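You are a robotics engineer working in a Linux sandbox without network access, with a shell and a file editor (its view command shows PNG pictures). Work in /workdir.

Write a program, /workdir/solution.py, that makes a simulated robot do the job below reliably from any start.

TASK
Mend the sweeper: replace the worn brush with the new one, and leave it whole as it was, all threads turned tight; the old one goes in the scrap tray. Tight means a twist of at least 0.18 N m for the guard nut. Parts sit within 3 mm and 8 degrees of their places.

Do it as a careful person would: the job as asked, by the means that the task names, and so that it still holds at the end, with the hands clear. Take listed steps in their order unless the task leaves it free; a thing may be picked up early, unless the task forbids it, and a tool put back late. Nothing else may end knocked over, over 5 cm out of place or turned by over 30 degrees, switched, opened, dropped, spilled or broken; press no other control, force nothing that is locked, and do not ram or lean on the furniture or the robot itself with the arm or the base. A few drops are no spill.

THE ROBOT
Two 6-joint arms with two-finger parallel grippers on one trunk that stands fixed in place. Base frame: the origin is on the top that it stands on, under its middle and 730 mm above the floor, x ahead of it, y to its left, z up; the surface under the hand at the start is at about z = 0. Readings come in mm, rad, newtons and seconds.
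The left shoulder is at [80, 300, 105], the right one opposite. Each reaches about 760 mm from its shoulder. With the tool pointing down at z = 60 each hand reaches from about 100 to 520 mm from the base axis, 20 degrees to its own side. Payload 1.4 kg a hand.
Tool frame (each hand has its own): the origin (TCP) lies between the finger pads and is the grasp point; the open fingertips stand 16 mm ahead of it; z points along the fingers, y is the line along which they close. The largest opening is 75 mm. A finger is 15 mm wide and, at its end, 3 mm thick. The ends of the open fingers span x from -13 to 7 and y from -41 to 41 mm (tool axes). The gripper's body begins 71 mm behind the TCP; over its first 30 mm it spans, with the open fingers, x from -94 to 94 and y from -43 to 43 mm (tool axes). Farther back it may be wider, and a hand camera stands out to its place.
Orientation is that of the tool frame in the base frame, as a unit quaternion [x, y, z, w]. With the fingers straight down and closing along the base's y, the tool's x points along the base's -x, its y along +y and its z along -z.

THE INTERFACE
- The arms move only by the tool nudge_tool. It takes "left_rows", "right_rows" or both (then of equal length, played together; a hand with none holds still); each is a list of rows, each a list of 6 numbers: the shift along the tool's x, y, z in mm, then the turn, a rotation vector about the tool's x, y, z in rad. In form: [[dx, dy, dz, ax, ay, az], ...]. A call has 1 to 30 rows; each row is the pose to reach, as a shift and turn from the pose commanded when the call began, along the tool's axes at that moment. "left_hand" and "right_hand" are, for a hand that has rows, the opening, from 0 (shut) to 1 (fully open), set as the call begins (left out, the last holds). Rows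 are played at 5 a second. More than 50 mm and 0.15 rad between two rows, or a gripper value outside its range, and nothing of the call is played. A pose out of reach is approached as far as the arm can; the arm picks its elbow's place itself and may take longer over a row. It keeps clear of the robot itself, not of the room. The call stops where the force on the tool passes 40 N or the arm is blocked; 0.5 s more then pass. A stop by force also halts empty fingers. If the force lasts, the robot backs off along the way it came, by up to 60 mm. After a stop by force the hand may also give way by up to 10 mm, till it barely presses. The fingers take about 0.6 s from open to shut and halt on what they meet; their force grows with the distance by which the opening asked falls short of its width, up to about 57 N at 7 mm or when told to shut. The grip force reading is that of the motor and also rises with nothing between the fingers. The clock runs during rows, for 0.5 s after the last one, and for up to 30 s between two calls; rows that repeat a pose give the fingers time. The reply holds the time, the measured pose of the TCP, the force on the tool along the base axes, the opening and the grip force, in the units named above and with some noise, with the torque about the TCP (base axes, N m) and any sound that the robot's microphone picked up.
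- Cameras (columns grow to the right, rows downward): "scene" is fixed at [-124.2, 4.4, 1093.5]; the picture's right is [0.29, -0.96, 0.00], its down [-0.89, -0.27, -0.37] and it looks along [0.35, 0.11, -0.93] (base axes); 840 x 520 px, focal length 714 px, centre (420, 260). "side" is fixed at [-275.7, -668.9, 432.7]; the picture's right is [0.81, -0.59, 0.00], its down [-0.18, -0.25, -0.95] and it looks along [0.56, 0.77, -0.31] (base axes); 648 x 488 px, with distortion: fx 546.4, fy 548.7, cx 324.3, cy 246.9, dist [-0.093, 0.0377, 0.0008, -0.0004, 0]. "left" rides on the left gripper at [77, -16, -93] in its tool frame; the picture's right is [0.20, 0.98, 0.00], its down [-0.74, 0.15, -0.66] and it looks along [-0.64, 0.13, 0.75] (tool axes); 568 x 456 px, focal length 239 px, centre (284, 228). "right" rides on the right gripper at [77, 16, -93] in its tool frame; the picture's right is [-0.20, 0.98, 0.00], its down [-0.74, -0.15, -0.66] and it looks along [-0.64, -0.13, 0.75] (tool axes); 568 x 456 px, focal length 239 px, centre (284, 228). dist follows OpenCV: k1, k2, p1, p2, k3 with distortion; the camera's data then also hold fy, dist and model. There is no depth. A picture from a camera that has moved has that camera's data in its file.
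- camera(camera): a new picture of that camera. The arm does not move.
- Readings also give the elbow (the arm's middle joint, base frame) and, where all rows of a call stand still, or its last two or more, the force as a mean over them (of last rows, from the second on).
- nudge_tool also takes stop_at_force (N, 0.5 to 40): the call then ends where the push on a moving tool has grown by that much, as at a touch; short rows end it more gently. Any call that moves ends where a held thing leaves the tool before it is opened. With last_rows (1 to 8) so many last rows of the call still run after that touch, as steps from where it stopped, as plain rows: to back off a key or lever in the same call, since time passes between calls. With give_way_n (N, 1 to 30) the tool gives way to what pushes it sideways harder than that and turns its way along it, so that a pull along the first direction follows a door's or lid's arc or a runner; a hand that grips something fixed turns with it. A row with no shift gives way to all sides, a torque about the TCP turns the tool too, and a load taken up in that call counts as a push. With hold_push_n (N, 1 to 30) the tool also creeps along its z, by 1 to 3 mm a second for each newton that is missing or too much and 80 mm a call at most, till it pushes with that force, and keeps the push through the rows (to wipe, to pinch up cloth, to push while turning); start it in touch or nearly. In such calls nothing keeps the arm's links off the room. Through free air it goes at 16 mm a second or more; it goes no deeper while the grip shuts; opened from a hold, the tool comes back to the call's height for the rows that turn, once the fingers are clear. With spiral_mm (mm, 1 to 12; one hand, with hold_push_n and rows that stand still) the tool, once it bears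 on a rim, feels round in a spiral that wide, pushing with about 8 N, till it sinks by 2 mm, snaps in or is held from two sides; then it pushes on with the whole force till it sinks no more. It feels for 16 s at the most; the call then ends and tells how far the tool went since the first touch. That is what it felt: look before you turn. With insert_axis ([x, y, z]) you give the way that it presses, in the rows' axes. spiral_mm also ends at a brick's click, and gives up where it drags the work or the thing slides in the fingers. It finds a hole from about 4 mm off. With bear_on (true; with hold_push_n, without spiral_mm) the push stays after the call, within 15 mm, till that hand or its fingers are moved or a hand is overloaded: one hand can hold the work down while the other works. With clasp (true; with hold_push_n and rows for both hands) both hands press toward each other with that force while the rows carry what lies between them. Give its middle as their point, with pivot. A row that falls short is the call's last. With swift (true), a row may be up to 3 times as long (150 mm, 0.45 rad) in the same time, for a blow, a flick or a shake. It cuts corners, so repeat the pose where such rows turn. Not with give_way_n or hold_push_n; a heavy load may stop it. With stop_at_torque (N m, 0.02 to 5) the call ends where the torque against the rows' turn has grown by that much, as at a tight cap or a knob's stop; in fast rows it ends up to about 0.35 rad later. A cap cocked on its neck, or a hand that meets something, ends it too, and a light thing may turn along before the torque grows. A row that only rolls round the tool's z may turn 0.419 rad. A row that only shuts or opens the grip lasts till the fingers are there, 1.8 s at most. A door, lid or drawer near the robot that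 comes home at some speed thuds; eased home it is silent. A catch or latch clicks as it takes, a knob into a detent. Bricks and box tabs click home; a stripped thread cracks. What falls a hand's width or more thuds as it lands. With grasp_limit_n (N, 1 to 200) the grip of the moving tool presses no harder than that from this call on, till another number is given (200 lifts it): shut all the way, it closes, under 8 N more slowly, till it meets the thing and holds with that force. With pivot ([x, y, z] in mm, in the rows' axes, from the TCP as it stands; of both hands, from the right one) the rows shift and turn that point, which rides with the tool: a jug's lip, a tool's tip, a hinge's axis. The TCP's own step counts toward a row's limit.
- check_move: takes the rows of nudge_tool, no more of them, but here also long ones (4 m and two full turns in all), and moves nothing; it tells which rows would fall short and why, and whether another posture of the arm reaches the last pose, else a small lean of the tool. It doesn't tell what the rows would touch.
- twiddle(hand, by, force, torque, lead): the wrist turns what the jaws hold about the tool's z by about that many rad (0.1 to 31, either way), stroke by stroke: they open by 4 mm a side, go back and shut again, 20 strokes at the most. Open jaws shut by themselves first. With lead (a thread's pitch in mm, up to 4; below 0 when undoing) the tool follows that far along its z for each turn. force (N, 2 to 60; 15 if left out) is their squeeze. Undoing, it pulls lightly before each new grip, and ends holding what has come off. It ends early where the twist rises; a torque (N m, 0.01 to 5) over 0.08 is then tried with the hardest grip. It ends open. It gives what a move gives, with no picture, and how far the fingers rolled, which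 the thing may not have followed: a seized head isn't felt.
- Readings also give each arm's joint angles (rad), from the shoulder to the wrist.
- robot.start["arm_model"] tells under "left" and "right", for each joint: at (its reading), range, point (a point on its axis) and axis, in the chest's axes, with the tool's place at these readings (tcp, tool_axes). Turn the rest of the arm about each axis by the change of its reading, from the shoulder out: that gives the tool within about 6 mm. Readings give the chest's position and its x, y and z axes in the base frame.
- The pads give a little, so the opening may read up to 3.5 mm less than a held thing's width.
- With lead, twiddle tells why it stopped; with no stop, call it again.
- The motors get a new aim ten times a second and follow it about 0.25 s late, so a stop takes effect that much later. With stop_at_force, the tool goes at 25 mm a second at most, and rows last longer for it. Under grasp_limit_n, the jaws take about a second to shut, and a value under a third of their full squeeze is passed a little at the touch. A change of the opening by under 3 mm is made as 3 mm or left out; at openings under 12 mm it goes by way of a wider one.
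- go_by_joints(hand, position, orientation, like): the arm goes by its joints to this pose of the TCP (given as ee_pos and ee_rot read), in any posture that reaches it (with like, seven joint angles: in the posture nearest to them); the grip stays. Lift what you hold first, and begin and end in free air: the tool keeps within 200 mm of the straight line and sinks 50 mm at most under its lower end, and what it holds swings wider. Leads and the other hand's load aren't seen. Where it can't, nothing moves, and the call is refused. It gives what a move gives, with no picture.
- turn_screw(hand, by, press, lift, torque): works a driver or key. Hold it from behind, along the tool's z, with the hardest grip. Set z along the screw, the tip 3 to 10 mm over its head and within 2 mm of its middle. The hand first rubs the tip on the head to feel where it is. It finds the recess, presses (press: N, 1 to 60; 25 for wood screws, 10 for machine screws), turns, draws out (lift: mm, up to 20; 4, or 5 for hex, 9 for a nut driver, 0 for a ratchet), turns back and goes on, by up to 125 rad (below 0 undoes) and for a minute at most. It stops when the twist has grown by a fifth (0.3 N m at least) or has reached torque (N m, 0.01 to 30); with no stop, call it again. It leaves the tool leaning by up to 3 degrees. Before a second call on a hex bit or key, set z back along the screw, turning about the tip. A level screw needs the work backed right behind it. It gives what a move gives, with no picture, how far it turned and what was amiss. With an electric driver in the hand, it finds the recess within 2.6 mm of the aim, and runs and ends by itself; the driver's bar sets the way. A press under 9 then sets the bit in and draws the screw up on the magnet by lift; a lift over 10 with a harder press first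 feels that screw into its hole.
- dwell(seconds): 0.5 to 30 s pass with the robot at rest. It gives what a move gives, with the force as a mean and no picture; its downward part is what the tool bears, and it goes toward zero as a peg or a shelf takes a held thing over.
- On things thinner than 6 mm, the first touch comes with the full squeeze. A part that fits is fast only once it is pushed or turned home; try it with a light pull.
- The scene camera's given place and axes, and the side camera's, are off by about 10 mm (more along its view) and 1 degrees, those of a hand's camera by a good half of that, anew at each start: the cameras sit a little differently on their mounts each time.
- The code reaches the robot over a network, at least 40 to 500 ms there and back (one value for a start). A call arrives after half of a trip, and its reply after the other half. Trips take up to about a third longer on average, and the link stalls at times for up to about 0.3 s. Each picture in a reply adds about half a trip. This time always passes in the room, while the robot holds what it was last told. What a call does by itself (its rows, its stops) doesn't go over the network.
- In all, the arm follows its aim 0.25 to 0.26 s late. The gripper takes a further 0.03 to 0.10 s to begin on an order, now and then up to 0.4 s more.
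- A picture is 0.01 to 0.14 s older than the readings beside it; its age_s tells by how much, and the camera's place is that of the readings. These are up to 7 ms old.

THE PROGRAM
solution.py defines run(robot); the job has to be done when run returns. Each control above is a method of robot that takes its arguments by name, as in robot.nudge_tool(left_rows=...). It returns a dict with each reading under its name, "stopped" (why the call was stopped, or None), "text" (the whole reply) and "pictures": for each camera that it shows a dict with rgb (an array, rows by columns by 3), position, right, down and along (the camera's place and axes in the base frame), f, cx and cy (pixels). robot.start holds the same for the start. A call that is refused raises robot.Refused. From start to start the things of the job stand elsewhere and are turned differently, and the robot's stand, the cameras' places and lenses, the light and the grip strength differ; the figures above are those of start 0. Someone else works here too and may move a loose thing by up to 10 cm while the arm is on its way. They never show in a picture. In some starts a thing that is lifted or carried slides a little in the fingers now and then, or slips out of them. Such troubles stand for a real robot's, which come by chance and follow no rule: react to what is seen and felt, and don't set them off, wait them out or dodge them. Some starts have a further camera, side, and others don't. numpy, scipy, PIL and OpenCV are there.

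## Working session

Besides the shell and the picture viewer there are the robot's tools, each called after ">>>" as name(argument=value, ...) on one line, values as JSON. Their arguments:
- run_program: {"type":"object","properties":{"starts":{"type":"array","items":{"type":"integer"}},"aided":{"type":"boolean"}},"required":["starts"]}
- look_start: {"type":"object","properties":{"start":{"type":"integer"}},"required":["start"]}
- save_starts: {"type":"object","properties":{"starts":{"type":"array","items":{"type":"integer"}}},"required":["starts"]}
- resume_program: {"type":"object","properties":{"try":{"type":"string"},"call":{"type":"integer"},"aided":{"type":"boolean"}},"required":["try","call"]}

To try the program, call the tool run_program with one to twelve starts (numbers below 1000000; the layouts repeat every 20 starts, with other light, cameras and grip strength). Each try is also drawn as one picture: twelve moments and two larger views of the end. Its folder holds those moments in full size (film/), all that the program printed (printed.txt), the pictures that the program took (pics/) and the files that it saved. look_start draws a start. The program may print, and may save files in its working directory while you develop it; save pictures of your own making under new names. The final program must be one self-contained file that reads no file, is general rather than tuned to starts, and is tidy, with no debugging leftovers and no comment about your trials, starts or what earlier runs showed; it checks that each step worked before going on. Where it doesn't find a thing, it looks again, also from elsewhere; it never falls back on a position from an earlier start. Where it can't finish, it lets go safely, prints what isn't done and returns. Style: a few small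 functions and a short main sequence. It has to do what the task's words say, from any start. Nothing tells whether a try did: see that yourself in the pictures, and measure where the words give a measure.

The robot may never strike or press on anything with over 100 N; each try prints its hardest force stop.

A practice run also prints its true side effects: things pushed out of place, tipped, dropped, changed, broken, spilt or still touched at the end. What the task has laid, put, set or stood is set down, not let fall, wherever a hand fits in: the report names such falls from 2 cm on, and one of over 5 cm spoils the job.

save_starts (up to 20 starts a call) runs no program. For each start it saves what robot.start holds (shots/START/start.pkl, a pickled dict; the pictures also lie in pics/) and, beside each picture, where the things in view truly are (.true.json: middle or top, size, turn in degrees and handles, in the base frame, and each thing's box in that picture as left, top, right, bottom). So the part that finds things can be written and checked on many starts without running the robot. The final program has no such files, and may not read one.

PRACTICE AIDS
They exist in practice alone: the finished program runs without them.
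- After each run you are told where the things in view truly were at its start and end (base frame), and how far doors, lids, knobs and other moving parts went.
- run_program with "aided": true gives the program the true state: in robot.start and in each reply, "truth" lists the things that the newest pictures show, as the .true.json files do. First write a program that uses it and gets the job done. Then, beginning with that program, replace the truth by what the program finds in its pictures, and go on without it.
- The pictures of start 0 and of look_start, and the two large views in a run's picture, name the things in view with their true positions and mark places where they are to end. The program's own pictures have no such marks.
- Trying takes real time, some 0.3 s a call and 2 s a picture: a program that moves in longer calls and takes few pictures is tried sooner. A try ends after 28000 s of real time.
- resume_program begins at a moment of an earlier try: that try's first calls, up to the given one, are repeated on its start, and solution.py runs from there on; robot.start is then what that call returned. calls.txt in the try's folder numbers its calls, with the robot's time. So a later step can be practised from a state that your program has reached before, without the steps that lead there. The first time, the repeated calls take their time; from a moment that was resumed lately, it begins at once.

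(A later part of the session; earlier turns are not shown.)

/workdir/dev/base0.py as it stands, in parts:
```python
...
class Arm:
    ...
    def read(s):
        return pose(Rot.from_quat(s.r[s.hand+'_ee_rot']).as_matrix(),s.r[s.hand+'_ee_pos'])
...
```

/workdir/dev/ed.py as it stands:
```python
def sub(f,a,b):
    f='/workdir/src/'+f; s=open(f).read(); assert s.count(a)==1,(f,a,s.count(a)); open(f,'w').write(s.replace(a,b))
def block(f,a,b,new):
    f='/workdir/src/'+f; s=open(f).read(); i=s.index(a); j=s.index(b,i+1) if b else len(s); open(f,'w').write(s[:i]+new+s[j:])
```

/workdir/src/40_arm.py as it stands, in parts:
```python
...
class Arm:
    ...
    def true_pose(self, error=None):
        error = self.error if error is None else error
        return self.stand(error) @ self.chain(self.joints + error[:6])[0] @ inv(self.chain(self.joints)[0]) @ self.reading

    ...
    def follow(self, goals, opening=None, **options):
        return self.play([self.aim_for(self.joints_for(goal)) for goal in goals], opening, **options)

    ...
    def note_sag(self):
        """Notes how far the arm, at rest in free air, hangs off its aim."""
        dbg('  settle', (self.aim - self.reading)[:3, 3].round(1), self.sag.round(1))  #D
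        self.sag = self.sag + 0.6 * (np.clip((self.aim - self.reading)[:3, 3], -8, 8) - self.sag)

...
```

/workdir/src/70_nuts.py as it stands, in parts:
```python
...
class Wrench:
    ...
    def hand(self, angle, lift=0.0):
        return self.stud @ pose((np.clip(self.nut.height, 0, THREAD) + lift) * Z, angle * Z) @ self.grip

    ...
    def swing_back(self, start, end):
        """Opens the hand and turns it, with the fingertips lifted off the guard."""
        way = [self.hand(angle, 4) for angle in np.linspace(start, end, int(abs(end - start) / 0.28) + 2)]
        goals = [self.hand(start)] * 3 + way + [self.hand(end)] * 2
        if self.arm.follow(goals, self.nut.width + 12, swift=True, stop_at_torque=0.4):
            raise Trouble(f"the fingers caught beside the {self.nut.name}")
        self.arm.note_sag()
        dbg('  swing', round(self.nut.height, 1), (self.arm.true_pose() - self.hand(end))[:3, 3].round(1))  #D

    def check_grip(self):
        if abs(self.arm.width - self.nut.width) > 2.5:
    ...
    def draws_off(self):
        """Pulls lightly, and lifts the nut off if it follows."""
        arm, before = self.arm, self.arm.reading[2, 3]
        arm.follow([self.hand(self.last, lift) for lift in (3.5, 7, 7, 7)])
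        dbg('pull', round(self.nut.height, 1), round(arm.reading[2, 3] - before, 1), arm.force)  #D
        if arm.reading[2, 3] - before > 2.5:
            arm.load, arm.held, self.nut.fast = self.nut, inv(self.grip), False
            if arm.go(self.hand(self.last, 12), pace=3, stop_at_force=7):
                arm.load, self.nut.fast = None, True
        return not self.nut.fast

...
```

```bash
cd /workdir && python3 - <<'E'
exec(open('dev/ed.py').read())
sub('70_nuts.py','''        self.arm.note_sag()
''','''        self.arm.note_sag()
        if (self.arm.true_pose() - self.hand(end))[2, 3] > 2:
            self.arm.follow([self.hand(end, -1)] * 2)
''')
sub('70_nuts.py','before > 2.5:','before > 2:')
E
dev/mk.sh
```

```text
(no output)
```

>>> run_program(starts=[100,101,102,103,104,105,106,107,108,109,110,111])

```text
start 100: the program ran to its end; ended at 1208 s after 471 calls; force stops 0; side effects: none; picture: runs/017_start100/film.png
truly, at the start (base frame, mm): brush middle [294.0, -236.0, 25.0], turned -102.0 degrees; brush guard middle [300.0, 90.0, 77.0], turned -90.0 degrees; guard nut middle [300.0, 187.0, 87.0], turned -90.0 degrees; guard nut middle [300.0, -7.0, 87.0], turned -90.0 degrees; worn brush middle [300.0, 90.0, 67.0], turned -90.0 degrees; scrap tray top [210.0, 410.0, 4.0], turned -90.0 degrees; left drive wheel middle [268.0, 232.0, 67.0], turned to -0.0 degrees (shut 0.0, open 360.0); brush holder middle [293.0, -236.0, 13.0], turned -12.0 degrees; service leaflet middle [502.0, 459.0, 133.0], turned -86.0 degrees; upturned sweeper middle [300.0, 90.0, 49.0], turned -90.0 degrees; scrap tray middle [210.0, 410.0, 15.0], turned -90.0 degrees; right drive wheel middle [268.0, -52.0, 67.0], turned to -0.0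 degrees (shut 0.0, open 360.0); desk lamp middle [520.0, -699.0, 258.0], turned -30.0 degrees
truly, at the end (base frame, mm): brush middle [301.0, 91.0, 66.0], turned -90.0 degrees; brush guard middle [302.0, 91.0, 76.0], turned -90.0 degrees; guard nut middle [301.0, 188.0, 87.0], turned -120.0 degrees; guard nut middle [302.0, -6.0, 87.0], turned -144.0 degrees; worn brush middle [212.0, 414.0, 21.0], turned 90.0 degrees; scrap tray top [210.0, 410.0, 4.0], turned -90.0 degrees; left drive wheel middle [269.0, 233.0, 67.0], turned to -0.0 degrees (shut 0.0, open 360.0); scrap tray middle [210.0, 410.0, 15.0], turned -90.0 degrees; brush holder middle [294.0, -236.0, 13.0], turned -12.0 degrees; upturned sweeper middle [302.0, 91.0, 49.0], turned -90.0 degrees; right drive wheel middle [270.0, -51.0, 67.0], turned to -0.0 degrees (shut 0.0, open 360.0); service leaflet middle [502.0, 459.0, 133.0], turned -86.0 degrees; cube bin middle [210.0, -720.0, 93.0], turned -90.0 degrees
truly, parts that move: left drive wheel turns from 0 (shut) to 360 (open) degrees: -0 at the start, -0 to -0 on the way, -0 at the end; right drive wheel turns from 0 (shut) to 360 (open) degrees: -0 at the start, -0 to -0 on the way, -0 at the end
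The sweeper is mended.

start 101: the program ran to its end; ended at 1047 s after 461 calls; force stops 0; side effects: none; picture: runs/017_start101/film.png
truly, at the start (base frame, mm): brush middle [382.0, -344.0, 25.0], turned -96.0 degrees; brush guard middle [400.0, -60.0, 77.0], turned -90.0 degrees; guard nut middle [400.0, 37.0, 87.0], turned -90.0 degrees; guard nut middle [400.0, -157.0, 87.0], turned -90.0 degrees; worn brush middle [400.0, -60.0, 67.0], turned -90.0 degrees; scrap tray top [310.0, 260.0, 4.0], turned -90.0 degrees; right drive wheel middle [368.0, -202.0, 67.0], turned to -0.0 degrees (shut 0.0, open 360.0); brush holder middle [382.0, -344.0, 13.0], turned -6.0 degrees; scrap tray middle [310.0, 260.0, 15.0], turned -90.0 degrees; service leaflet middle [590.0, 309.0, 133.0], turned -91.0 degrees; left drive wheel middle [368.0, 82.0, 67.0], turned to -0.0 degrees (shut 0.0, open 360.0); upturned sweeper middle [400.0, -60.0, 49.0], turned -90.0 degrees
truly, at the end (base frame, mm): brush middle [401.0, -60.0, 66.0], turned -90.0 degrees; brush guard middle [401.0, -61.0, 76.0], turned -90.0 degrees; guard nut middle [401.0, 36.0, 87.0], turned -71.0 degrees; guard nut middle [401.0, -158.0, 87.0], turned -132.0 degrees; worn brush middle [313.0, 260.0, 21.0], turned -90.0 degrees; scrap tray top [310.0, 260.0, 4.0], turned -90.0 degrees; scrap tray middle [310.0, 260.0, 15.0], turned -90.0 degrees; right drive wheel middle [369.0, -203.0, 67.0], turned to -0.0 degrees (shut 0.0, open 360.0); brush holder middle [382.0, -344.0, 13.0], turned -6.0 degrees; left drive wheel middle [369.0, 81.0, 67.0], turned to -0.0 degrees (shut 0.0, open 360.0); upturned sweeper middle [401.0, -61.0, 49.0], turned -90.0 degrees; service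 leaflet middle [590.0, 309.0, 133.0], turned -91.0 degrees
truly, parts that move: right drive wheel turns from 0 (shut) to 360 (open) degrees: -0 at the start, -0 to -0 on the way, -0 at the end; left drive wheel turns from 0 (shut) to 360 (open) degrees: -0 at the start, -0 to -0 on the way, -0 at the end
The sweeper is mended.

start 102: the program ran to its end; ended at 1146 s after 483 calls; force stops 0; side effects: none; picture: runs/017_start102/film.png
truly, at the start (base frame, mm): brush middle [276.0, -305.0, 25.0], turned -109.0 degrees; brush guard middle [300.0, 40.0, 77.0], turned -90.0 degrees; guard nut middle [300.0, 137.0, 87.0], turned -90.0 degrees; guard nut middle [300.0, -57.0, 87.0], turned -90.0 degrees; worn brush middle [300.0, 40.0, 67.0], turned -90.0 degrees; scrap tray top [210.0, 360.0, 4.0], turned -90.0 degrees; brush holder middle [275.0, -305.0, 13.0], turned -19.0 degrees; service leaflet middle [527.0, 414.0, 133.0], turned -88.0 degrees; left drive wheel middle [268.0, 182.0, 67.0], turned to -0.0 degrees (shut 0.0, open 360.0); scrap tray middle [210.0, 360.0, 15.0], turned -90.0 degrees; right drive wheel middle [268.0, -102.0, 67.0], turned to -0.0 degrees (shut 0.0, open 360.0); upturned sweeper middle [300.0, 40.0, 49.0], turned -90.0 degrees; desk lamp middle [520.0, -749.0, 258.0], turned -30.0 degrees
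truly, at the end (base frame, mm): brush middle [301.0, 40.0, 66.0], turned -90.0 degrees; brush guard middle [301.0, 39.0, 77.0], turned -90.0 degrees; guard nut middle [301.0, 137.0, 87.0], turned -116.0 degrees; guard nut middle [301.0, -57.0, 87.0], turned -106.0 degrees; worn brush middle [213.0, 360.0, 21.0], turned -90.0 degrees; scrap tray top [210.0, 360.0, 4.0], turned -90.0 degrees; scrap tray middle [210.0, 360.0, 15.0], turned -90.0 degrees; left drive wheel middle [269.0, 182.0, 67.0], turned to -0.0 degrees (shut 0.0, open 360.0); brush holder middle [276.0, -306.0, 13.0], turned -19.0 degrees; right drive wheel middle [269.0, -102.0, 67.0], turned to -0.0 degrees (shut 0.0, open 360.0); service leaflet middle [527.0, 414.0, 133.0], turned -88.0 degrees; upturned sweeper middle [301.0, 40.0, 49.0], turned -90.0 degrees
truly, parts that move: left drive wheel turns from 0 (shut) to 360 (open) degrees: -0 at the start, -0 to -0 on the way, -0 at the end; right drive wheel turns from 0 (shut) to 360 (open) degrees: -0 at the start, -0 to -0 on the way, -0 at the end
The sweeper is mended.

start 103: the program ran to its end; ended at 1290 s after 506 calls; force stops 0; side effects: none; picture: runs/017_start103/film.png
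truly, at the start (base frame, mm): brush middle [309.0, -282.0, 25.0], turned -72.0 degrees; brush guard middle [400.0, 40.0, 77.0], turned -90.0 degrees; guard nut middle [400.0, 137.0, 87.0], turned -90.0 degrees; guard nut middle [400.0, -57.0, 87.0], turned -90.0 degrees; worn brush middle [400.0, 40.0, 67.0], turned -90.0 degrees; scrap tray top [310.0, 360.0, 4.0], turned -90.0 degrees; left drive wheel middle [368.0, 182.0, 67.0], turned to -0.0 degrees (shut 0.0, open 360.0); brush holder middle [308.0, -282.0, 13.0], turned 18.0 degrees; scrap tray middle [310.0, 360.0, 15.0], turned -90.0 degrees; right drive wheel middle [368.0, -102.0, 67.0], turned to -0.0 degrees (shut 0.0, open 360.0); service leaflet middle [616.0, 410.0, 133.0], turned -89.0 degrees; upturned sweeper middle [400.0, 40.0, 49.0], turned -90.0 degrees
truly, at the end (base frame, mm): brush middle [401.0, 42.0, 66.0], turned -90.0 degrees; brush guard middle [400.0, 40.0, 76.0], turned -90.0 degrees; guard nut middle [400.0, 138.0, 87.0], turned -116.0 degrees; guard nut middle [401.0, -56.0, 87.0], turned -76.0 degrees; worn brush middle [314.0, 363.0, 21.0], turned -90.0 degrees; scrap tray top [310.0, 360.0, 4.0], turned -90.0 degrees; scrap tray middle [310.0, 360.0, 15.0], turned -90.0 degrees; brush holder middle [309.0, -282.0, 13.0], turned 18.0 degrees; left drive wheel middle [368.0, 183.0, 67.0], turned to -0.0 degrees (shut 0.0, open 360.0); right drive wheel middle [369.0, -101.0, 67.0], turned to -0.0 degrees (shut 0.0, open 360.0); upturned sweeper middle [401.0, 41.0, 49.0], turned -90.0 degrees; service leaflet middle [616.0, 410.0, 133.0], turned -89.0 degrees
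truly, parts that move: left drive wheel turns from 0 (shut) to 360 (open) degrees: -0 at the start, -0 to -0 on the way, -0 at the end; right drive wheel turns from 0 (shut) to 360 (open) degrees: -0 at the start, -0 to -0 on the way, -0 at the end
The sweeper is mended.

start 104: the program ran to its end; ended at 1066 s after 468 calls; force stops 0; side effects: none; picture: runs/017_start104/film.png
truly, at the start (base frame, mm): brush middle [257.0, -288.0, 25.0], turned -80.0 degrees; brush guard middle [400.0, -10.0, 77.0], turned -90.0 degrees; guard nut middle [400.0, 87.0, 87.0], turned -90.0 degrees; guard nut middle [400.0, -107.0, 87.0], turned -90.0 degrees; worn brush middle [400.0, -10.0, 67.0], turned -90.0 degrees; scrap tray top [310.0, 310.0, 4.0], turned -90.0 degrees; scrap tray middle [310.0, 310.0, 15.0], turned -90.0 degrees; right drive wheel middle [368.0, -152.0, 67.0], turned to -0.0 degrees (shut 0.0, open 360.0); left drive wheel middle [368.0, 132.0, 67.0], turned to -0.0 degrees (shut 0.0, open 360.0); brush holder middle [256.0, -288.0, 13.0], turned 10.0 degrees; service leaflet middle [624.0, 357.0, 133.0], turned -91.0 degrees; upturned sweeper middle [400.0, -10.0, 49.0], turned -90.0 degrees
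truly, at the end (base frame, mm): brush middle [401.0, -10.0, 66.0], turned -89.0 degrees; brush guard middle [401.0, -11.0, 77.0], turned -90.0 degrees; guard nut middle [401.0, 87.0, 87.0], turned -114.0 degrees; guard nut middle [402.0, -107.0, 87.0], turned -105.0 degrees; worn brush middle [315.0, 310.0, 21.0], turned -90.0 degrees; scrap tray top [310.0, 310.0, 4.0], turned -90.0 degrees; brush holder middle [257.0, -288.0, 13.0], turned 10.0 degrees; scrap tray middle [310.0, 310.0, 15.0], turned -90.0 degrees; right drive wheel middle [370.0, -153.0, 67.0], turned to -0.0 degrees (shut 0.0, open 360.0); left drive wheel middle [369.0, 131.0, 67.0], turned to -0.0 degrees (shut 0.0, open 360.0); upturned sweeper middle [401.0, -10.0, 49.0], turned -90.0 degrees; service leaflet middle [624.0, 357.0, 133.0], turned -91.0 degrees
truly, parts that move: right drive wheel turns from 0 (shut) to 360 (open) degrees: -0 at the start, -0 to -0 on the way, -0 at the end; left drive wheel turns from 0 (shut) to 360 (open) degrees: -0 at the start, -0 to -0 on the way, -0 at the end
The sweeper is mended.

start 105: the program ran to its end; ended at 1138 s after 465 calls; force stops 0; side effects: none; picture: runs/017_start105/film.png
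truly, at the start (base frame, mm): brush middle [376.0, -402.0, 25.0], turned -124.0 degrees; brush guard middle [400.0, -60.0, 77.0], turned -90.0 degrees; guard nut middle [400.0, 37.0, 87.0], turned -90.0 degrees; guard nut middle [400.0, -157.0, 87.0], turned -90.0 degrees; worn brush middle [400.0, -60.0, 67.0], turned -90.0 degrees; scrap tray top [310.0, 260.0, 4.0], turned -90.0 degrees; right drive wheel middle [368.0, -202.0, 67.0], turned to -0.0 degrees (shut 0.0, open 360.0); scrap tray middle [310.0, 260.0, 15.0], turned -90.0 degrees; brush holder middle [375.0, -402.0, 13.0], turned -34.0 degrees; service leaflet middle [622.0, 321.0, 133.0], turned -90.0 degrees; left drive wheel middle [368.0, 82.0, 67.0], turned to -0.0 degrees (shut 0.0, open 360.0); upturned sweeper middle [400.0, -60.0, 49.0], turned -90.0 degrees
truly, at the end (base frame, mm): brush middle [400.0, -59.0, 66.0], turned -90.0 degrees; brush guard middle [400.0, -60.0, 76.0], turned -90.0 degrees; guard nut middle [401.0, 38.0, 87.0], turned -129.0 degrees; guard nut middle [401.0, -156.0, 87.0], turned -105.0 degrees; worn brush middle [311.0, 264.0, 21.0], turned -90.0 degrees; scrap tray top [310.0, 260.0, 4.0], turned -90.0 degrees; scrap tray middle [310.0, 260.0, 15.0], turned -90.0 degrees; right drive wheel middle [369.0, -201.0, 67.0], turned to -0.0 degrees (shut 0.0, open 360.0); brush holder middle [375.0, -401.0, 13.0], turned -34.0 degrees; left drive wheel middle [369.0, 83.0, 67.0], turned to -0.0 degrees (shut 0.0, open 360.0); upturned sweeper middle [401.0, -59.0, 49.0], turned -90.0 degrees; service leaflet middle [622.0, 321.0, 133.0], turned -90.0 degrees
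truly, parts that move: right drive wheel turns from 0 (shut) to 360 (open) degrees: -0 at the start, -0 to -0 on the way, -0 at the end; left drive wheel turns from 0 (shut) to 360 (open) degrees: -0 at the start, -0 to -0 on the way, -0 at the end
The sweeper is mended.

start 106: the program ran to its end; ended at 576 s after 229 calls; force stops 0; side effects: service brush worn is still touched; picture: runs/017_start106/film.png
truly, at the start (base frame, mm): brush middle [358.0, -401.0, 25.0], turned -120.0 degrees; brush guard middle [400.0, -110.0, 77.0], turned -90.0 degrees; guard nut middle [400.0, -13.0, 87.0], turned -90.0 degrees; guard nut middle [400.0, -207.0, 87.0], turned -90.0 degrees; worn brush middle [400.0, -110.0, 67.0], turned -90.0 degrees; scrap tray top [310.0, 210.0, 4.0], turned -90.0 degrees; right drive wheel middle [368.0, -252.0, 67.0], turned to -0.0 degrees (shut 0.0, open 360.0); scrap tray middle [310.0, 210.0, 15.0], turned -90.0 degrees; brush holder middle [358.0, -401.0, 13.0], turned -30.0 degrees; service leaflet middle [592.0, 256.0, 133.0], turned -89.0 degrees; upturned sweeper middle [400.0, -110.0, 49.0], turned -90.0 degrees; left drive wheel middle [368.0, 32.0, 67.0], turned to -0.0 degrees (shut 0.0, open 360.0)
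truly, at the end (base frame, mm): brush middle [358.0, -401.0, 25.0], turned -120.0 degrees; brush guard middle [337.0, -107.0, 77.0], turned -90.0 degrees; guard nut middle [275.0, -52.0, 78.0], turned -60.0 degrees; guard nut middle [275.0, -169.0, 78.0], turned -79.0 degrees; worn brush middle [311.0, 220.0, 73.0], turned -89.0 degrees; scrap tray top [310.0, 210.0, 4.0], turned -90.0 degrees; scrap tray middle [310.0, 210.0, 15.0], turned -90.0 degrees; left drive wheel middle [369.0, 32.0, 67.0], turned to -0.0 degrees (shut 0.0, open 360.0); service leaflet middle [592.0, 256.0, 133.0], turned -89.0 degrees; upturned sweeper middle [400.0, -110.0, 49.0], turned -90.0 degrees
truly, parts that move: right drive wheel turns from 0 (shut) to 360 (open) degrees: -0 at the start, -0 to -0 on the way, -0 at the end; left drive wheel turns from 0 (shut) to 360 (open) degrees: -0 at the start, -0 to -0 on the way, -0 at the end
Trouble: the right arm came to the end of its reach
Trouble: the right arm came to the end of its reach
Trouble: the right arm came to the end of its reach
Trouble: the right arm came to the end of its reach
Trouble: the right arm came to the end of its reach
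Trouble: the right arm came to the end of its reach
Trouble: the right arm came to the end of its reach
Trouble: the right arm came to the end of its reach
Trouble: the right arm came to the end of its reach
Trouble: the right arm came to the end of its reach
Trouble: the right arm came to the end of its reach
Trouble: the right arm came to the end of its reach
Trouble: the right arm came to the end of its reach
Trouble: the right arm came to the end of its reach
Trouble: the right arm came to the end of its reach
Trouble: the right arm came to the end of its reach
Trouble: the right arm came to the end of its reach
Trouble: the right arm came to the end of its reach
Trouble: the right arm came to the end of its reach
Trouble: the right arm came to the end of its reach
Trouble: the right arm came to the end of its reach
Trouble: the right arm came to the end of its reach
Trouble: the right arm came to the end of its reach
Trouble: the right arm came to the end of its reach
Not done: put the worn brush in the scrap tray; put in the new brush; put the guard back; screw the right nut tight; screw the left nut tight; take the hands clear

start 107: the program ran to its end; ended at 1117 s after 466 calls; force stops 0; side effects: none; picture: runs/017_start107/film.png
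truly, at the start (base frame, mm): brush middle [196.0, -365.0, 25.0], turned -98.0 degrees; brush guard middle [400.0, -60.0, 77.0], turned -90.0 degrees; guard nut middle [400.0, 37.0, 87.0], turned -90.0 degrees; guard nut middle [400.0, -157.0, 87.0], turned -90.0 degrees; worn brush middle [400.0, -60.0, 67.0], turned -90.0 degrees; scrap tray top [310.0, 260.0, 4.0], turned -90.0 degrees; right drive wheel middle [368.0, -202.0, 67.0], turned to -0.0 degrees (shut 0.0, open 360.0); scrap tray middle [310.0, 260.0, 15.0], turned -90.0 degrees; left drive wheel middle [368.0, 82.0, 67.0], turned to -0.0 degrees (shut 0.0, open 360.0); service leaflet middle [629.0, 307.0, 133.0], turned -90.0 degrees; brush holder middle [196.0, -365.0, 13.0], turned -8.0 degrees; upturned sweeper middle [400.0, -60.0, 49.0], turned -90.0 degrees
truly, at the end (base frame, mm): brush middle [401.0, -60.0, 66.0], turned -90.0 degrees; brush guard middle [400.0, -61.0, 76.0], turned -90.0 degrees; guard nut middle [401.0, 37.0, 87.0], turned -150.0 degrees; guard nut middle [401.0, -157.0, 87.0], turned -97.0 degrees; worn brush middle [311.0, 263.0, 21.0], turned -90.0 degrees; scrap tray top [310.0, 260.0, 4.0], turned -90.0 degrees; brush holder middle [196.0, -365.0, 13.0], turned -8.0 degrees; scrap tray middle [310.0, 260.0, 15.0], turned -90.0 degrees; right drive wheel middle [369.0, -202.0, 67.0], turned to -0.0 degrees (shut 0.0, open 360.0); left drive wheel middle [369.0, 82.0, 67.0], turned to -0.0 degrees (shut 0.0, open 360.0); upturned sweeper middle [401.0, -60.0, 49.0], turned -90.0 degrees; service leaflet middle [629.0, 307.0, 133.0], turned -90.0 degrees
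truly, parts that move: right drive wheel turns from 0 (shut) to 360 (open) degrees: -0 at the start, -0 to -0 on the way, -0 at the end; left drive wheel turns from 0 (shut) to 360 (open) degrees: -0 at the start, -0 to -0 on the way, -0 at the end
The sweeper is mended.

start 108: the program ran to its end; ended at 1064 s after 482 calls; force stops 0; side effects: none; picture: runs/017_start108/film.png
truly, at the start (base frame, mm): brush middle [231.0, -351.0, 25.0], turned -89.0 degrees; brush guard middle [350.0, -10.0, 77.0], turned -90.0 degrees; guard nut middle [350.0, 87.0, 87.0], turned -90.0 degrees; guard nut middle [350.0, -107.0, 87.0], turned -90.0 degrees; worn brush middle [350.0, -10.0, 67.0], turned -90.0 degrees; scrap tray top [260.0, 310.0, 4.0], turned -90.0 degrees; service leaflet middle [521.0, 356.0, 133.0], turned -87.0 degrees; right drive wheel middle [318.0, -152.0, 67.0], turned to -0.0 degrees (shut 0.0, open 360.0); scrap tray middle [260.0, 310.0, 15.0], turned -90.0 degrees; left drive wheel middle [318.0, 132.0, 67.0], turned to -0.0 degrees (shut 0.0, open 360.0); brush holder middle [230.0, -351.0, 13.0], turned 1.0 degrees; upturned sweeper middle [350.0, -10.0, 49.0], turned -90.0 degrees
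truly, at the end (base frame, mm): brush middle [351.0, -9.0, 66.0], turned -90.0 degrees; brush guard middle [351.0, -11.0, 76.0], turned -90.0 degrees; guard nut middle [351.0, 87.0, 87.0], turned -117.0 degrees; guard nut middle [352.0, -107.0, 87.0], turned -140.0 degrees; worn brush middle [261.0, 311.0, 21.0], turned -91.0 degrees; scrap tray top [260.0, 310.0, 4.0], turned -90.0 degrees; brush holder middle [232.0, -351.0, 13.0], turned 1.0 degrees; scrap tray middle [260.0, 310.0, 15.0], turned -90.0 degrees; right drive wheel middle [320.0, -152.0, 67.0], turned to -0.0 degrees (shut 0.0, open 360.0); left drive wheel middle [319.0, 132.0, 67.0], turned to -0.0 degrees (shut 0.0, open 360.0); service leaflet middle [521.0, 356.0, 133.0], turned -87.0 degrees; upturned sweeper middle [351.0, -10.0, 49.0], turned -90.0 degrees
truly, parts that move: right drive wheel turns from 0 (shut) to 360 (open) degrees: -0 at the start, -0 to -0 on the way, -0 at the end; left drive wheel turns from 0 (shut) to 360 (open) degrees: -0 at the start, -0 to -0 on the way, -0 at the end
Trouble: the worn brush slipped out
Trouble: the worn brush wasn't where it had been
The sweeper is mended.

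start 109: the program ran to its end; ended at 1133 s after 497 calls; force stops 0; side effects: none; picture: runs/017_start109/film.png
truly, at the start (base frame, mm): brush middle [401.0, -297.0, 25.0], turned -57.0 degrees; brush guard middle [400.0, 40.0, 77.0], turned -90.0 degrees; guard nut middle [400.0, 137.0, 87.0], turned -90.0 degrees; guard nut middle [400.0, -57.0, 87.0], turned -90.0 degrees; worn brush middle [400.0, 40.0, 67.0], turned -90.0 degrees; scrap tray top [310.0, 360.0, 4.0], turned -90.0 degrees; brush holder middle [401.0, -298.0, 13.0], turned 33.0 degrees; left drive wheel middle [368.0, 182.0, 67.0], turned to -0.0 degrees (shut 0.0, open 360.0); scrap tray middle [310.0, 360.0, 15.0], turned -90.0 degrees; right drive wheel middle [368.0, -102.0, 67.0], turned to -0.0 degrees (shut 0.0, open 360.0); service leaflet middle [603.0, 405.0, 133.0], turned -88.0 degrees; upturned sweeper middle [400.0, 40.0, 49.0], turned -90.0 degrees
truly, at the end (base frame, mm): brush middle [401.0, 41.0, 66.0], turned -90.0 degrees; brush guard middle [400.0, 40.0, 76.0], turned -90.0 degrees; guard nut middle [401.0, 137.0, 87.0], turned -119.0 degrees; guard nut middle [401.0, -57.0, 87.0], turned -120.0 degrees; worn brush middle [303.0, 362.0, 21.0], turned -90.0 degrees; scrap tray top [310.0, 360.0, 4.0], turned -90.0 degrees; scrap tray middle [310.0, 360.0, 15.0], turned -90.0 degrees; left drive wheel middle [369.0, 182.0, 67.0], turned to -0.0 degrees (shut 0.0, open 360.0); brush holder middle [402.0, -297.0, 13.0], turned 33.0 degrees; right drive wheel middle [369.0, -102.0, 67.0], turned to -0.0 degrees (shut 0.0, open 360.0); upturned sweeper middle [401.0, 40.0, 49.0], turned -90.0 degrees; service leaflet middle [603.0, 405.0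, 133.0], turned -88.0 degrees
truly, parts that move: left drive wheel turns from 0 (shut) to 360 (open) degrees: -0 at the start, -0 to -0 on the way, -0 at the end; right drive wheel turns from 0 (shut) to 360 (open) degrees: -0 at the start, -0 to -0 on the way, -0 at the end
The sweeper is mended.

start 110: the program ran to its end; ended at 1211 s after 498 calls; force stops 0; side effects: none; picture: runs/017_start110/film.png
truly, at the start (base frame, mm): brush middle [402.0, -371.0, 25.0], turned -72.0 degrees; brush guard middle [400.0, -60.0, 77.0], turned -90.0 degrees; guard nut middle [400.0, 37.0, 87.0], turned -90.0 degrees; guard nut middle [400.0, -157.0, 87.0], turned -90.0 degrees; worn brush middle [400.0, -60.0, 67.0], turned -90.0 degrees; scrap tray top [310.0, 260.0, 4.0], turned -90.0 degrees; right drive wheel middle [368.0, -202.0, 67.0], turned to -0.0 degrees (shut 0.0, open 360.0); brush holder middle [402.0, -371.0, 13.0], turned 18.0 degrees; scrap tray middle [310.0, 260.0, 15.0], turned -90.0 degrees; service leaflet middle [612.0, 305.0, 133.0], turned -90.0 degrees; left drive wheel middle [368.0, 82.0, 67.0], turned to -0.0 degrees (shut 0.0, open 360.0); upturned sweeper middle [400.0, -60.0, 49.0], turned -90.0 degrees
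truly, at the end (base frame, mm): brush middle [400.0, -59.0, 66.0], turned -90.0 degrees; brush guard middle [400.0, -60.0, 77.0], turned -90.0 degrees; guard nut middle [401.0, 37.0, 87.0], turned -129.0 degrees; guard nut middle [401.0, -157.0, 87.0], turned -116.0 degrees; worn brush middle [317.0, 259.0, 21.0], turned -90.0 degrees; scrap tray top [310.0, 260.0, 4.0], turned -90.0 degrees; right drive wheel middle [370.0, -202.0, 67.0], turned to -0.0 degrees (shut 0.0, open 360.0); scrap tray middle [310.0, 260.0, 15.0], turned -90.0 degrees; brush holder middle [404.0, -370.0, 13.0], turned 18.0 degrees; left drive wheel middle [369.0, 82.0, 67.0], turned to -0.0 degrees (shut 0.0, open 360.0); upturned sweeper middle [401.0, -60.0, 49.0], turned -90.0 degrees; service leaflet middle [612.0, 305.0, 133.0], turned -90.0 degrees
truly, parts that move: right drive wheel turns from 0 (shut) to 360 (open) degrees: -0 at the start, -0 to -0 on the way, -0 at the end; left drive wheel turns from 0 (shut) to 360 (open) degrees: -0 at the start, -0 to -0 on the way, -0 at the end
The sweeper is mended.

start 111: the program ran to its end; ended at 1060 s after 482 calls; force stops 0; side effects: none; picture: runs/017_start111/film.png
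truly, at the start (base frame, mm): brush middle [286.0, -300.0, 25.0], turned -100.0 degrees; brush guard middle [350.0, -10.0, 77.0], turned -90.0 degrees; guard nut middle [350.0, 87.0, 87.0], turned -90.0 degrees; guard nut middle [350.0, -107.0, 87.0], turned -90.0 degrees; worn brush middle [350.0, -10.0, 67.0], turned -90.0 degrees; scrap tray top [260.0, 310.0, 4.0], turned -90.0 degrees; brush holder middle [285.0, -300.0, 13.0], turned -10.0 degrees; right drive wheel middle [318.0, -152.0, 67.0], turned to -0.0 degrees (shut 0.0, open 360.0); scrap tray middle [260.0, 310.0, 15.0], turned -90.0 degrees; service leaflet middle [576.0, 355.0, 133.0], turned -89.0 degrees; left drive wheel middle [318.0, 132.0, 67.0], turned to -0.0 degrees (shut 0.0, open 360.0); upturned sweeper middle [350.0, -10.0, 49.0], turned -90.0 degrees
truly, at the end (base frame, mm): brush middle [351.0, -9.0, 66.0], turned -90.0 degrees; brush guard middle [351.0, -10.0, 76.0], turned -90.0 degrees; guard nut middle [351.0, 87.0, 87.0], turned -134.0 degrees; guard nut middle [351.0, -107.0, 87.0], turned -120.0 degrees; worn brush middle [261.0, 315.0, 21.0], turned -89.0 degrees; scrap tray top [260.0, 310.0, 4.0], turned -90.0 degrees; scrap tray middle [260.0, 310.0, 15.0], turned -90.0 degrees; brush holder middle [285.0, -300.0, 13.0], turned -10.0 degrees; right drive wheel middle [319.0, -152.0, 67.0], turned to -0.0 degrees (shut 0.0, open 360.0); left drive wheel middle [319.0, 132.0, 67.0], turned to -0.0 degrees (shut 0.0, open 360.0); service leaflet middle [576.0, 355.0, 133.0], turned -89.0 degrees; upturned sweeper middle [351.0, -10.0, 49.0], turned -90.0 degrees
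truly, parts that move: right drive wheel turns from 0 (shut) to 360 (open) degrees: -0 at the start, -0 to -0 on the way, -0 at the end; left drive wheel turns from 0 (shut) to 360 (open) degrees: -0 at the start, -0 to -0 on the way, -0 at the end
The sweeper is mended.
```

```bash
cd /workdir && awk '/STATE take off the guard/{f=1} f' runs/017_start106/dbg.txt | grep -v "refit.*False" | cut -c1-420 | head -64
```

```text
STATE take off the guard 152
  [153] {'right_rows': '2x[-3.51, 2.21, -13.25, -0.02, 0.01, 0.0]'} t=443.6 p=[335.2, -114.7, 123.3] F=[-0.1, -1.2, 0.3] M=[0.0, -0.02, -0.01] w=74.8 g=0.1 right joints allow a turn about the tool's z of: [3.316, -0.873]
  [154] {'right_rows': '14x[189.7, 159.36, -114.34, 0.39, 0.14, 1.57]'} t=447.4 p=[192.2, -337.2, 174.6] F=[1.3, 0.3, 1.1] M=[0.01, -0.01, 0.0] w=74.8 g=0.1 right joints allow a turn about the tool's z of: [1.396, -0.873]
  [155] {'left_hand': 1.0, 'left_rows': '2x[12.06, -32.95, -0.56, 0.0, -0.11, -0.0]'} t=448.8 p=[217.4, 295.8, 174.8] F=[0.7, 0.3, 0.6] M=[-0.01, 0.03, -0.02] w=74.8 g=0.1 left joints allow a turn about the tool's z of: [2.269, -2.269]
  [156] {'camera': 'left'}
look 22 l 85 0.88 surprise [-4.4 -2.6  6.3] [-0.4 -0.8  0.8] at [-184.2  404.4  173.1]
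  refit scrap tray True 207 0.96 [-0.4  6.7 -1.6] [-0.2  1.1  2.4] at [-84.2 320.8  13.4] [-0.2  1.1 -0.9]
  locate scrap tray [-84.2 320.8  13.4] [-0.2  1.1 -0.9]
grip worn brush [(np.float64(0.58), 'r', '[-0.  -6.2 10.2] [-116.4  116.4   20.5]')]
  [157] {'left_rows': '2x[-7.88, 32.93, 4.35, -0.01, 0.13, 0.0]'} t=456.7 p=[223.9, 328.6, 170.1] F=[-1.4, -0.6, -1.5] M=[0.01, -0.03, 0.0] w=74.8 g=0.0 left joints allow a turn about the tool's z of: [1.745, -2.094]
  [158] {'right_hand': 0.59, 'right_rows': '16x[-205.9, 224.45, 73.87, -0.39, -0.17, -1.58]'} t=460.9 p=[400.8, -118.0, 127.7] F=[-1.6, -1.9, -1.1] M=[-0.01, 0.0, -0.01] w=43.8 g=0.0 right joints allow a turn about the tool's z of: [3.316, -0.873]
  [159] {'camera': 'right'}
look 23 r 267 0.9 surprise [ 0.8 -1.2  0.1] [-0.1 -0.  -0.3] at [ -2.5 -11.6 127.3]
  refit worn brush True 134 0.85 [-0.7 -1.3  0.1] [-0.2  0.  -0.1] at [-0.7 -1.3 66.8] [-0.2  0.  -0.1]
  locate worn brush [-0.7 -1.3 66.8] [-0.2  0.  -0.1]
  [160] {'right_hand': 0.59, 'right_rows': '1x[-0.2, 1.42, -0.28, -0.0, 0.0, -0.0]'} t=462.9 p=[400.6, -117.6, 127.8] F=[0.4, 0.3, 0.4] M=[0.03, -0.01, 0.0] w=43.8 g=0.0 right joints allow a turn about the tool's z of: [3.316, -0.873]
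  [161] {'right_rows': '3x[7.03, 0.02, 18.99, 0.0, 0.0, -0.0]'} t=464.5 p=[402.0, -116.4, 108.6] F=[0.2, 0.0, 0.5] M=[-0.03, -0.02, -0.03] w=43.8 g=0.1 right joints allow a turn about the tool's z of: [3.316, -0.873]
  [162] {'right_rows': '11x[0.0, 0.0, 0.0, -0.0, 0.0, 0.0]'} t=467.6 p=[400.2, -114.1, 105.8] F=[-0.1, -1.3, 0.6] M=[-0.01, -0.02, -0.01] w=43.8 g=0.1 right joints allow a turn about the tool's z of: [3.316, -0.873]
  settle [1.9 1.6 1.7] [0. 0. 0.]
  [163] {'camera': 'right'}
look 24 r 246 0.95 surprise [-0.1  1.2 -0.1] [0.2 0.1 0.2] at [ -2.5  -9.  105.4]
  refit worn brush True 121 0.75 [ 0.1 -0.   0.2] [-0.2  0.  -0. ] at [-0.5 -1.3 66.9] [-0.2  0.  -0.1]
  locate worn brush [-0.5 -1.3 66.9] [-0.2  0.  -0.1]
  [164] {'right_rows': '11x[-0.12, -1.28, -1.23, 0.0, 0.0, 0.0]'} t=471.6 p=[402.1, -114.5, 106.6] F=[-0.5, -0.4, 0.0] M=[-0.02, 0.01, -0.01] w=43.8 g=0.0 right joints allow a turn about the tool's z of: [3.316, -0.873]
  [165] {'right_rows': '21x[10.31, 0.05, 28.19, -0.0, 0.0, 0.0]'} t=476.8 p=[401.6, -114.6, 77.2] F=[-0.7, 1.3, -0.8] M=[-0.02, 0.0, -0.01] w=43.8 g=0.0 right joints allow a turn about the tool's z of: [3.316, -0.873]
  [166] {'right_hand': 0.34, 'right_rows': '4x[0.0, -0.0, -0.0, -0.0, 0.0, -0.0]'} t=478.7 p=[401.9, -114.5, 77.2] F=[-0.5, 0.3, -0.1] M=[0.02, 0.01, -0.01] w=32.3 g=55.8 right joints allow a turn about the tool's z of: [3.316, -0.873]
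pick worn brush 32.3 55.8 [1.  0.5 0.1] [-0.4  0.5 -0.1]
  [167] {'camera': 'right'}
look 25 r 182 0.94 surprise [ 0.6 -0.3 -0.2] [-0.1  0.2 -0. ] at [-1.  -8.3 76.7]
held 78 0.68 [-0.   1.   0.8] [ 0.6 -0.5 -0.3]
  [168] {'stop_at_force': 14, 'right_rows': '10x[-12.14, 0.43, -35.54, -0.01, 0.01, -0.0]'} t=482.5 p=[400.3, -116.0, 111.3] F=[-0.5, -0.2, -1.2] M=[0.0, -0.04, 0.02] w=32.3 g=55.2 right joints allow a turn about the tool's z of: [3.316, -0.873]
  [169] {'right_rows': '3x[-7.88, 1.62, -26.14, -0.02, 0.01, 0.01]'} t=484.2 p=[399.4, -117.8, 141.5] F=[-1.4, -0.4, -2.3] M=[0.02, -0.02, -0.01] w=32.3 g=55.4 right joints allow a turn about the tool's z of: [3.316, -0.873]
  [170] {'right_rows': '17x[-311.79, 68.94, 97.26, 0.53, -0.11, -0.15]'} t=488.6 p=[314.2, 201.9, 152.4] F=[-0.7, -4.0, -1.1] M=[0.07, 0.04, 0.01] w=32.3 g=55.5 right joints allow a turn about the tool's z of: [2.618, -1.396]
  [171] {'right_rows': '6x[13.44, 17.53, 26.72, -0.06, 0.08, -0.02]'} t=490.7 p=[314.4, 203.9, 120.0] F=[-0.4, -1.0, -1.7] M=[0.02, -0.02, 0.03] w=32.3 g=55.2 right joints allow a turn about the tool's z of: [0.0, -1.396]
  [172] {'camera': 'right'}
look 26 r 0 0.0 surprise [-0. -0.  0.] [ 0. -0.  0.] at [-87.7 311.6 119.5]
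  load worn brush 78 0.68 [-0.   0.3 -0. ] | 85 [ 0.3  0.6 -0.9] [-0.1 -0.  -0.1] at [-83.3 319.  111.2] [ 0.   0.  -0.9]
  SLID
  refit scrap tray True 80 0.98 [-5.4  3.1  1.4] [-0.1  0.   0.8] at [-89.5 324.   16.4] [-0.1  0.  -0. ]
  locate scrap tray [-89.5 324.   16.4] [-0.1  0.  -0. ]
  [173] {'right_rows': '1x[-3.66, 4.86, -1.93, -0.0, -0.01, -0.01]'} t=492.8 p=[310.6, 205.2, 116.5] F=[-0.6, 0.4, -0.3] M=[-0.02, -0.01, -0.03] w=32.3 g=55.1 right joints allow a turn about the tool's z of: [0.0, -1.396]
  [174] {'right_rows': '9x[19.87, 29.59, 53.69, -0.03, 0.04, -0.01]'} t=494.7 p=[311.1, 211.3, 85.8] F=[0.6, 2.3, 0.5] M=[0.02, 0.0, -0.01] w=32.3 g=55.3 right hand out of reach, approached as far as the arm can: row 5 (row 5: the arm would meet the other arm; short by 4.0 mm and 0.0 rad) right joints allow a turn about the tool's z of: [2.618, -0.175]
TROUBLE 174 the right arm came to the end of its reach
  [175] {'right_rows': '3x[-11.66, -17.52, -30.87, 0.03, -0.04, 0.01]'} t=496.6 p=[309.6, 209.7, 119.9] F=[-0.4, -3.0, -1.0] M=[0.04, -0.02, 0.06] w=32.3 g=55.4 right joints allow a turn about the tool's z of: [0.0, -1.396]
  [176] {'right_rows': '1x[2.23, 3.61, -1.04, -0.01, 0.02, -0.01]'} t=497.7 p=[306.8, 207.1, 119.7] F=[-0.2, 0.5, -0.9] M=[-0.03, -0.02, 0.02] w=32.3 g=54.8 right joints allow a turn about the tool's z of: [0.0, -1.396]
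  [177] {'camera': 'right'}
look 27 r 0 0.0 surprise [-0. -0.  0.] [0. 0. 0.] at [-95.3 314.8 119.2]
  load worn brush 84 0.73 [ 0. -0.  0.] | 85 [-0.  -0.1  0.1] [-0.1 -0.  -0. ] at [-90.5 322.9 110.2] [0. 0. 0.]
  refit scrap tray True 73 0.91 [-0.9  3.4  0.2] [0.1 0.1 0.1] at [-90.4 327.4  15.2] [0.1 0.1 0. ]
  locate scrap tray [-90.4 327.4  15.2] [0.1 0.1 0. ]
  [178] {'right_rows': '2x[-3.18, 0.75, 0.95, -0.0, -0.0, -0.0]'} t=500.0 p=[305.9, 208.5, 118.1] F=[1.4, 1.5, 0.2] M=[-0.01, -0.04, 0.04] w=32.3 g=55.0 right joints allow a turn about the tool's z of: [0.0, -1.396]
  [179] {'right_rows': '11x[19.82, 29.56, 53.72, -0.03, 0.04, -0.01]'} t=502.2 p=[308.1, 214.9, 90.5] F=[0.1, 1.8, 0.2] M=[0.03, 0.0, 0.0] w=32.3 g=55.5 right hand out of reach, approached as far as the arm can: row 6 (row 6: the arm would meet the other arm; short by 5.0 mm and 0.0 rad) right joints allow a turn about the tool's z of: [0.0, 0.0] the right forearm leant on something, up to 4 N
TROUBLE 179 the right arm came to the end of its reach
  [180] {'right_rows': '3x[-9.79, -15.23, -26.45, 0.03, -0.04, 0.01]'} t=503.9 p=[306.2, 210.1, 116.0] F=[-0.1, -1.2, -2.4] M=[-0.02, -0.01, -0.02] w=32.3 g=55.5 right joints allow a turn about the tool's z of: [0.0, -1.396]
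  [181] {'right_rows': '2x[1.65, 0.16, -3.07, 0.02, -0.02, 0.01]'} t=505.3 p=[307.6, 211.7, 112.6] F=[0.5, 1.1, -0.5] M=[-0.03, 0.04, -0.01] w=32.3 g=55.6 right joints allow a turn about the tool's z of: [2.618, -1.396]
  [182] {'camera': 'right'}
look 28 r 0 0.0 surprise [-0. -0.  0.] [-0.  0. -0.] at [-94.5 319.2 112. ]
  load worn brush 84 0.73 [ 0. -0. -0.] | 84 [ 0. -0.  0.] [-0. -0.  0.] at [-89.5 327.6 103.3] [0. 0. 0.]
  refit scrap tray True 73 0.91 [0.  1.7 0.2] [ 0.  0. -0.] at [-90.4 329.1  15.2] [0. 0. 0.]
  locate scrap tray [-90.4 329.1  15.2] [0. 0. 0.]
  [183] {'right_rows': '3x[2.77, 5.75, 10.26, -0.03, 0.04, -0.01]'} t=507.7 p=[307.4, 211.5, 114.4] F=[-0.5, -0.8, -0.3] M=[0.04, -0.02, -0.04] w=32.3 g=55.2 right joints allow a turn about the tool's z of: [0.0, -1.396]
  [184] {'right_rows': '7x[17.12, 25.47, 46.21, -0.03, 0.04, -0.01]'} t=509.5 p=[308.7, 215.3, 90.2] F=[1.3, 2.0, 0.5] M=[-0.01, 0.02, 0.02] w=32.3 g=55.7 right hand out of reach, approached as far as the arm can: row 4 (row 4: the arm would meet the other arm; short by 9.0 mm and 0.0 rad) right joints allow a turn about the tool's z of: [0.349, 0.0]
TROUBLE 184 the right arm came to the end of its reach
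  [185] {'stop_at_force': 4, 'right_rows': '27x[10.54, 16.57, 33.67, 0.0, -0.0, -0.0]'} t=511.1 p=[308.8, 215.4, 90.0] F=[-0.1, 0.8, -0.9] M=[0.01, 0.02, -0.03] w=32.3 g=55.9 right hand out of reach, approached as far as the arm can: row 3 (row 3: the arm would meet the other arm; short by 4.0 mm and 0.0 rad) right joints allow a turn about the tool's z of: [0.349, 0.0]
```

```bash
cd /workdir && for s in runs/01[2-7]_start*; do n=${s##*start}; grep -m1 "^grip worn" $s/dbg.txt | sed "s/^/$((n%20)) /; s/np.float64//"; done | awk '{print $1,$5,$6,$7,$8,$9}' | sort -n | uniq -c | awk '{printf "%s | ", $0} END{print ""}' | tr -s ' ' | cut -c1-3000; ls shots | head -30 | tr '\n' ' '; grep -l "leant" runs/01[0-7]_start*/dbg.txt; grep -ho "the [a-z]* [a-z ]*leant on something, up to [0-9]* N" runs/01[0-7]_start*/dbg.txt | sort | uniq -c
```

```text
 1 0 [((0.34), 'l', '[ 0. 5.5 | 1 0 [((0.95), 'l', '[ 0. 5.5 | 3 0 [((0.96), 'l', '[ 0. 5.5 | 1 1 [((0.33), 'l', '[ 0. 6.2 | 4 1 [((0.9), 'l', '[ 0. 6.2 | 1 2 [((0.34), 'l', '[ 0. 5.5 | 1 2 [((0.94), 'l', '[ 0. 5.5 | 2 2 [((0.95), 'l', '[ 0. 4.7 | 1 2 [((0.95), 'l', '[ 0. 5.5 | 1 3 [((0.35), 'l', '[ 0. 6.2 | 4 3 [((0.93), 'l', '[ 0. 5.5 | 1 3 [((0.93), 'l', '[ 0. 6.2 | 1 4 [((0.35), 'l', '[ 0. 6.2 | 1 4 [((0.97), 'l', '[ 0. 6.2 | 3 4 [((0.98), 'l', '[ 0. 6.2 | 1 5 [((0.33), 'l', '[ 0. 5.5 | 1 5 [((0.92), 'l', '[ 0. 6.9 | 1 6 [((0.28), 'r', '[-0. -6.9 10. | 1 6 [((0.58), 'r', '[ -0. -26.2 | 1 6 [((0.58), 'r', '[-0. -6.2 10.2] | 3 6 [((0.75), 'l', '[ 0. 25.5 | 1 6 [((0.78), 'r', '[-0. -6.9 10. | 1 7 [((0.34), 'l', '[ 0. 5.5 | 2 7 [((0.94), 'l', '[ 0. 5.5 | 1 8 [((1.0), 'l', '[ 0. 5.5 | 3 8 [((1.02), 'l', '[ 0. 5.5 | 1 9 [((0.36), 'l', '[ 0. 5.5 | 1 9 [((1.0), 'l', '[ 0. 5.5 | 1 9 [((1.01), 'l', '[ 0. 5.5 | 1 10 [((0.34), 'l', '[ 0. 5.5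 | 4 10 [((0.93), 'l', '[ 0. 5.5 | 2 11 [((1.02), 'l', '[ 0. 5.5 | 1 12 [((0.36), 'l', '[ 0. 5.5 | 2 12 [((1.02), 'l', '[ 0. 5.5 | 1 13 [((0.95), 'l', '[ 0. 5.5 | 2 13 [((0.96), 'l', '[ 0. 5.5 | 1 14 [((0.92), 'l', '[ 0. 6.9 | 3 15 [((1.01), 'l', '[ 0. 5.5 | 1 16 [((0.94), 'l', '[ 0. 5.5 | 1 16 [((0.95), 'l', '[ 0. 5.5 | 2 17 [((0.92), 'l', '[ 0. 6.9 | 1 18 [((1.0), 'l', '[ 0. 5.5 | 1 19 [((0.33), 'l', '[ 0. 6.9 | 2 19 [((0.92), 'l', '[ 0. 6.9 | 
0 1 10 11 12 13 14 15 16 17 18 19 2 3 4 5 6 7 8 9 runs/017_start106/dbg.txt
      1 the right forearm leant on something, up to 4 N
```

```bash
cd /workdir && cat runs/01[2-7]_start*/dbg.txt | grep '^  \[' | sed -E 's/^.* g=[-0-9.]+ ?//; s/(left|right) joints allow a turn about the tool.s z of: \[[^]]*\]//; s/[-0-9.]+/N/g' | grep -v '^  \[' | sort | uniq -c | sort -rn | head -30 | cut -c1-260
```

```text
  29575 
    338  stopped in row N (left hand): the force on the tool changed by as much as was asked; the commanded pose now lies on the row's line, as far along as the tool got
    312  stopped in row N (right hand): the force on the tool changed by as much as was asked; the commanded pose now lies on the row's line, as far along as the tool got
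     24 right hand out of reach, approached as far as the arm can: row N (row N: the arm would meet the other arm; short by N mm and N rad) 
     15 right hand out of reach, approached as far as the arm can: row N (row N: the arm would meet the robot's body; short by N mm and N rad) 
     10 left hand out of reach, approached as far as the arm can: row N (row N: the arm would meet the robot's body; short by N mm and N rad) 
      9 left hand out of reach, approached as far as the arm can: row N (row N: the arm would meet the robot's body; short by N mm and N rad)  stops so far: N
      7  stopped in row N (right hand): the held thing left the tool; the commanded pose is now the measured one
      6 right hand out of reach, approached as far as the arm can: row N (row N: joint N at its end (N is at the shoulder); short by N mm and N rad) 
      5  stopped in row N (left hand): the held thing left the tool; the commanded pose is now the measured one
      5  heard: thud
      1 right hand out of reach, approached as far as the arm can: row N (row N: the arm would meet the other arm; short by N mm and N rad)  the right forearm leant on something, up to N N
      1 right hand out of reach, approached as far as the arm can: row N (row N: joint N, N at its end (N is at the shoulder); short by N mm and N rad) 
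      1 left hand out of reach, approached as far as the arm can: row N (row N: the arm would meet the robot's body; short by N mm and N rad)  stops so far: N stopped in row N (left hand): the arm was blocked (arm near the robot's body); the commanded pose is 
      1  stops so far: N
      1  heard: thud stopped in row N (right hand): the held thing left the tool; the commanded pose is now the measured one
```

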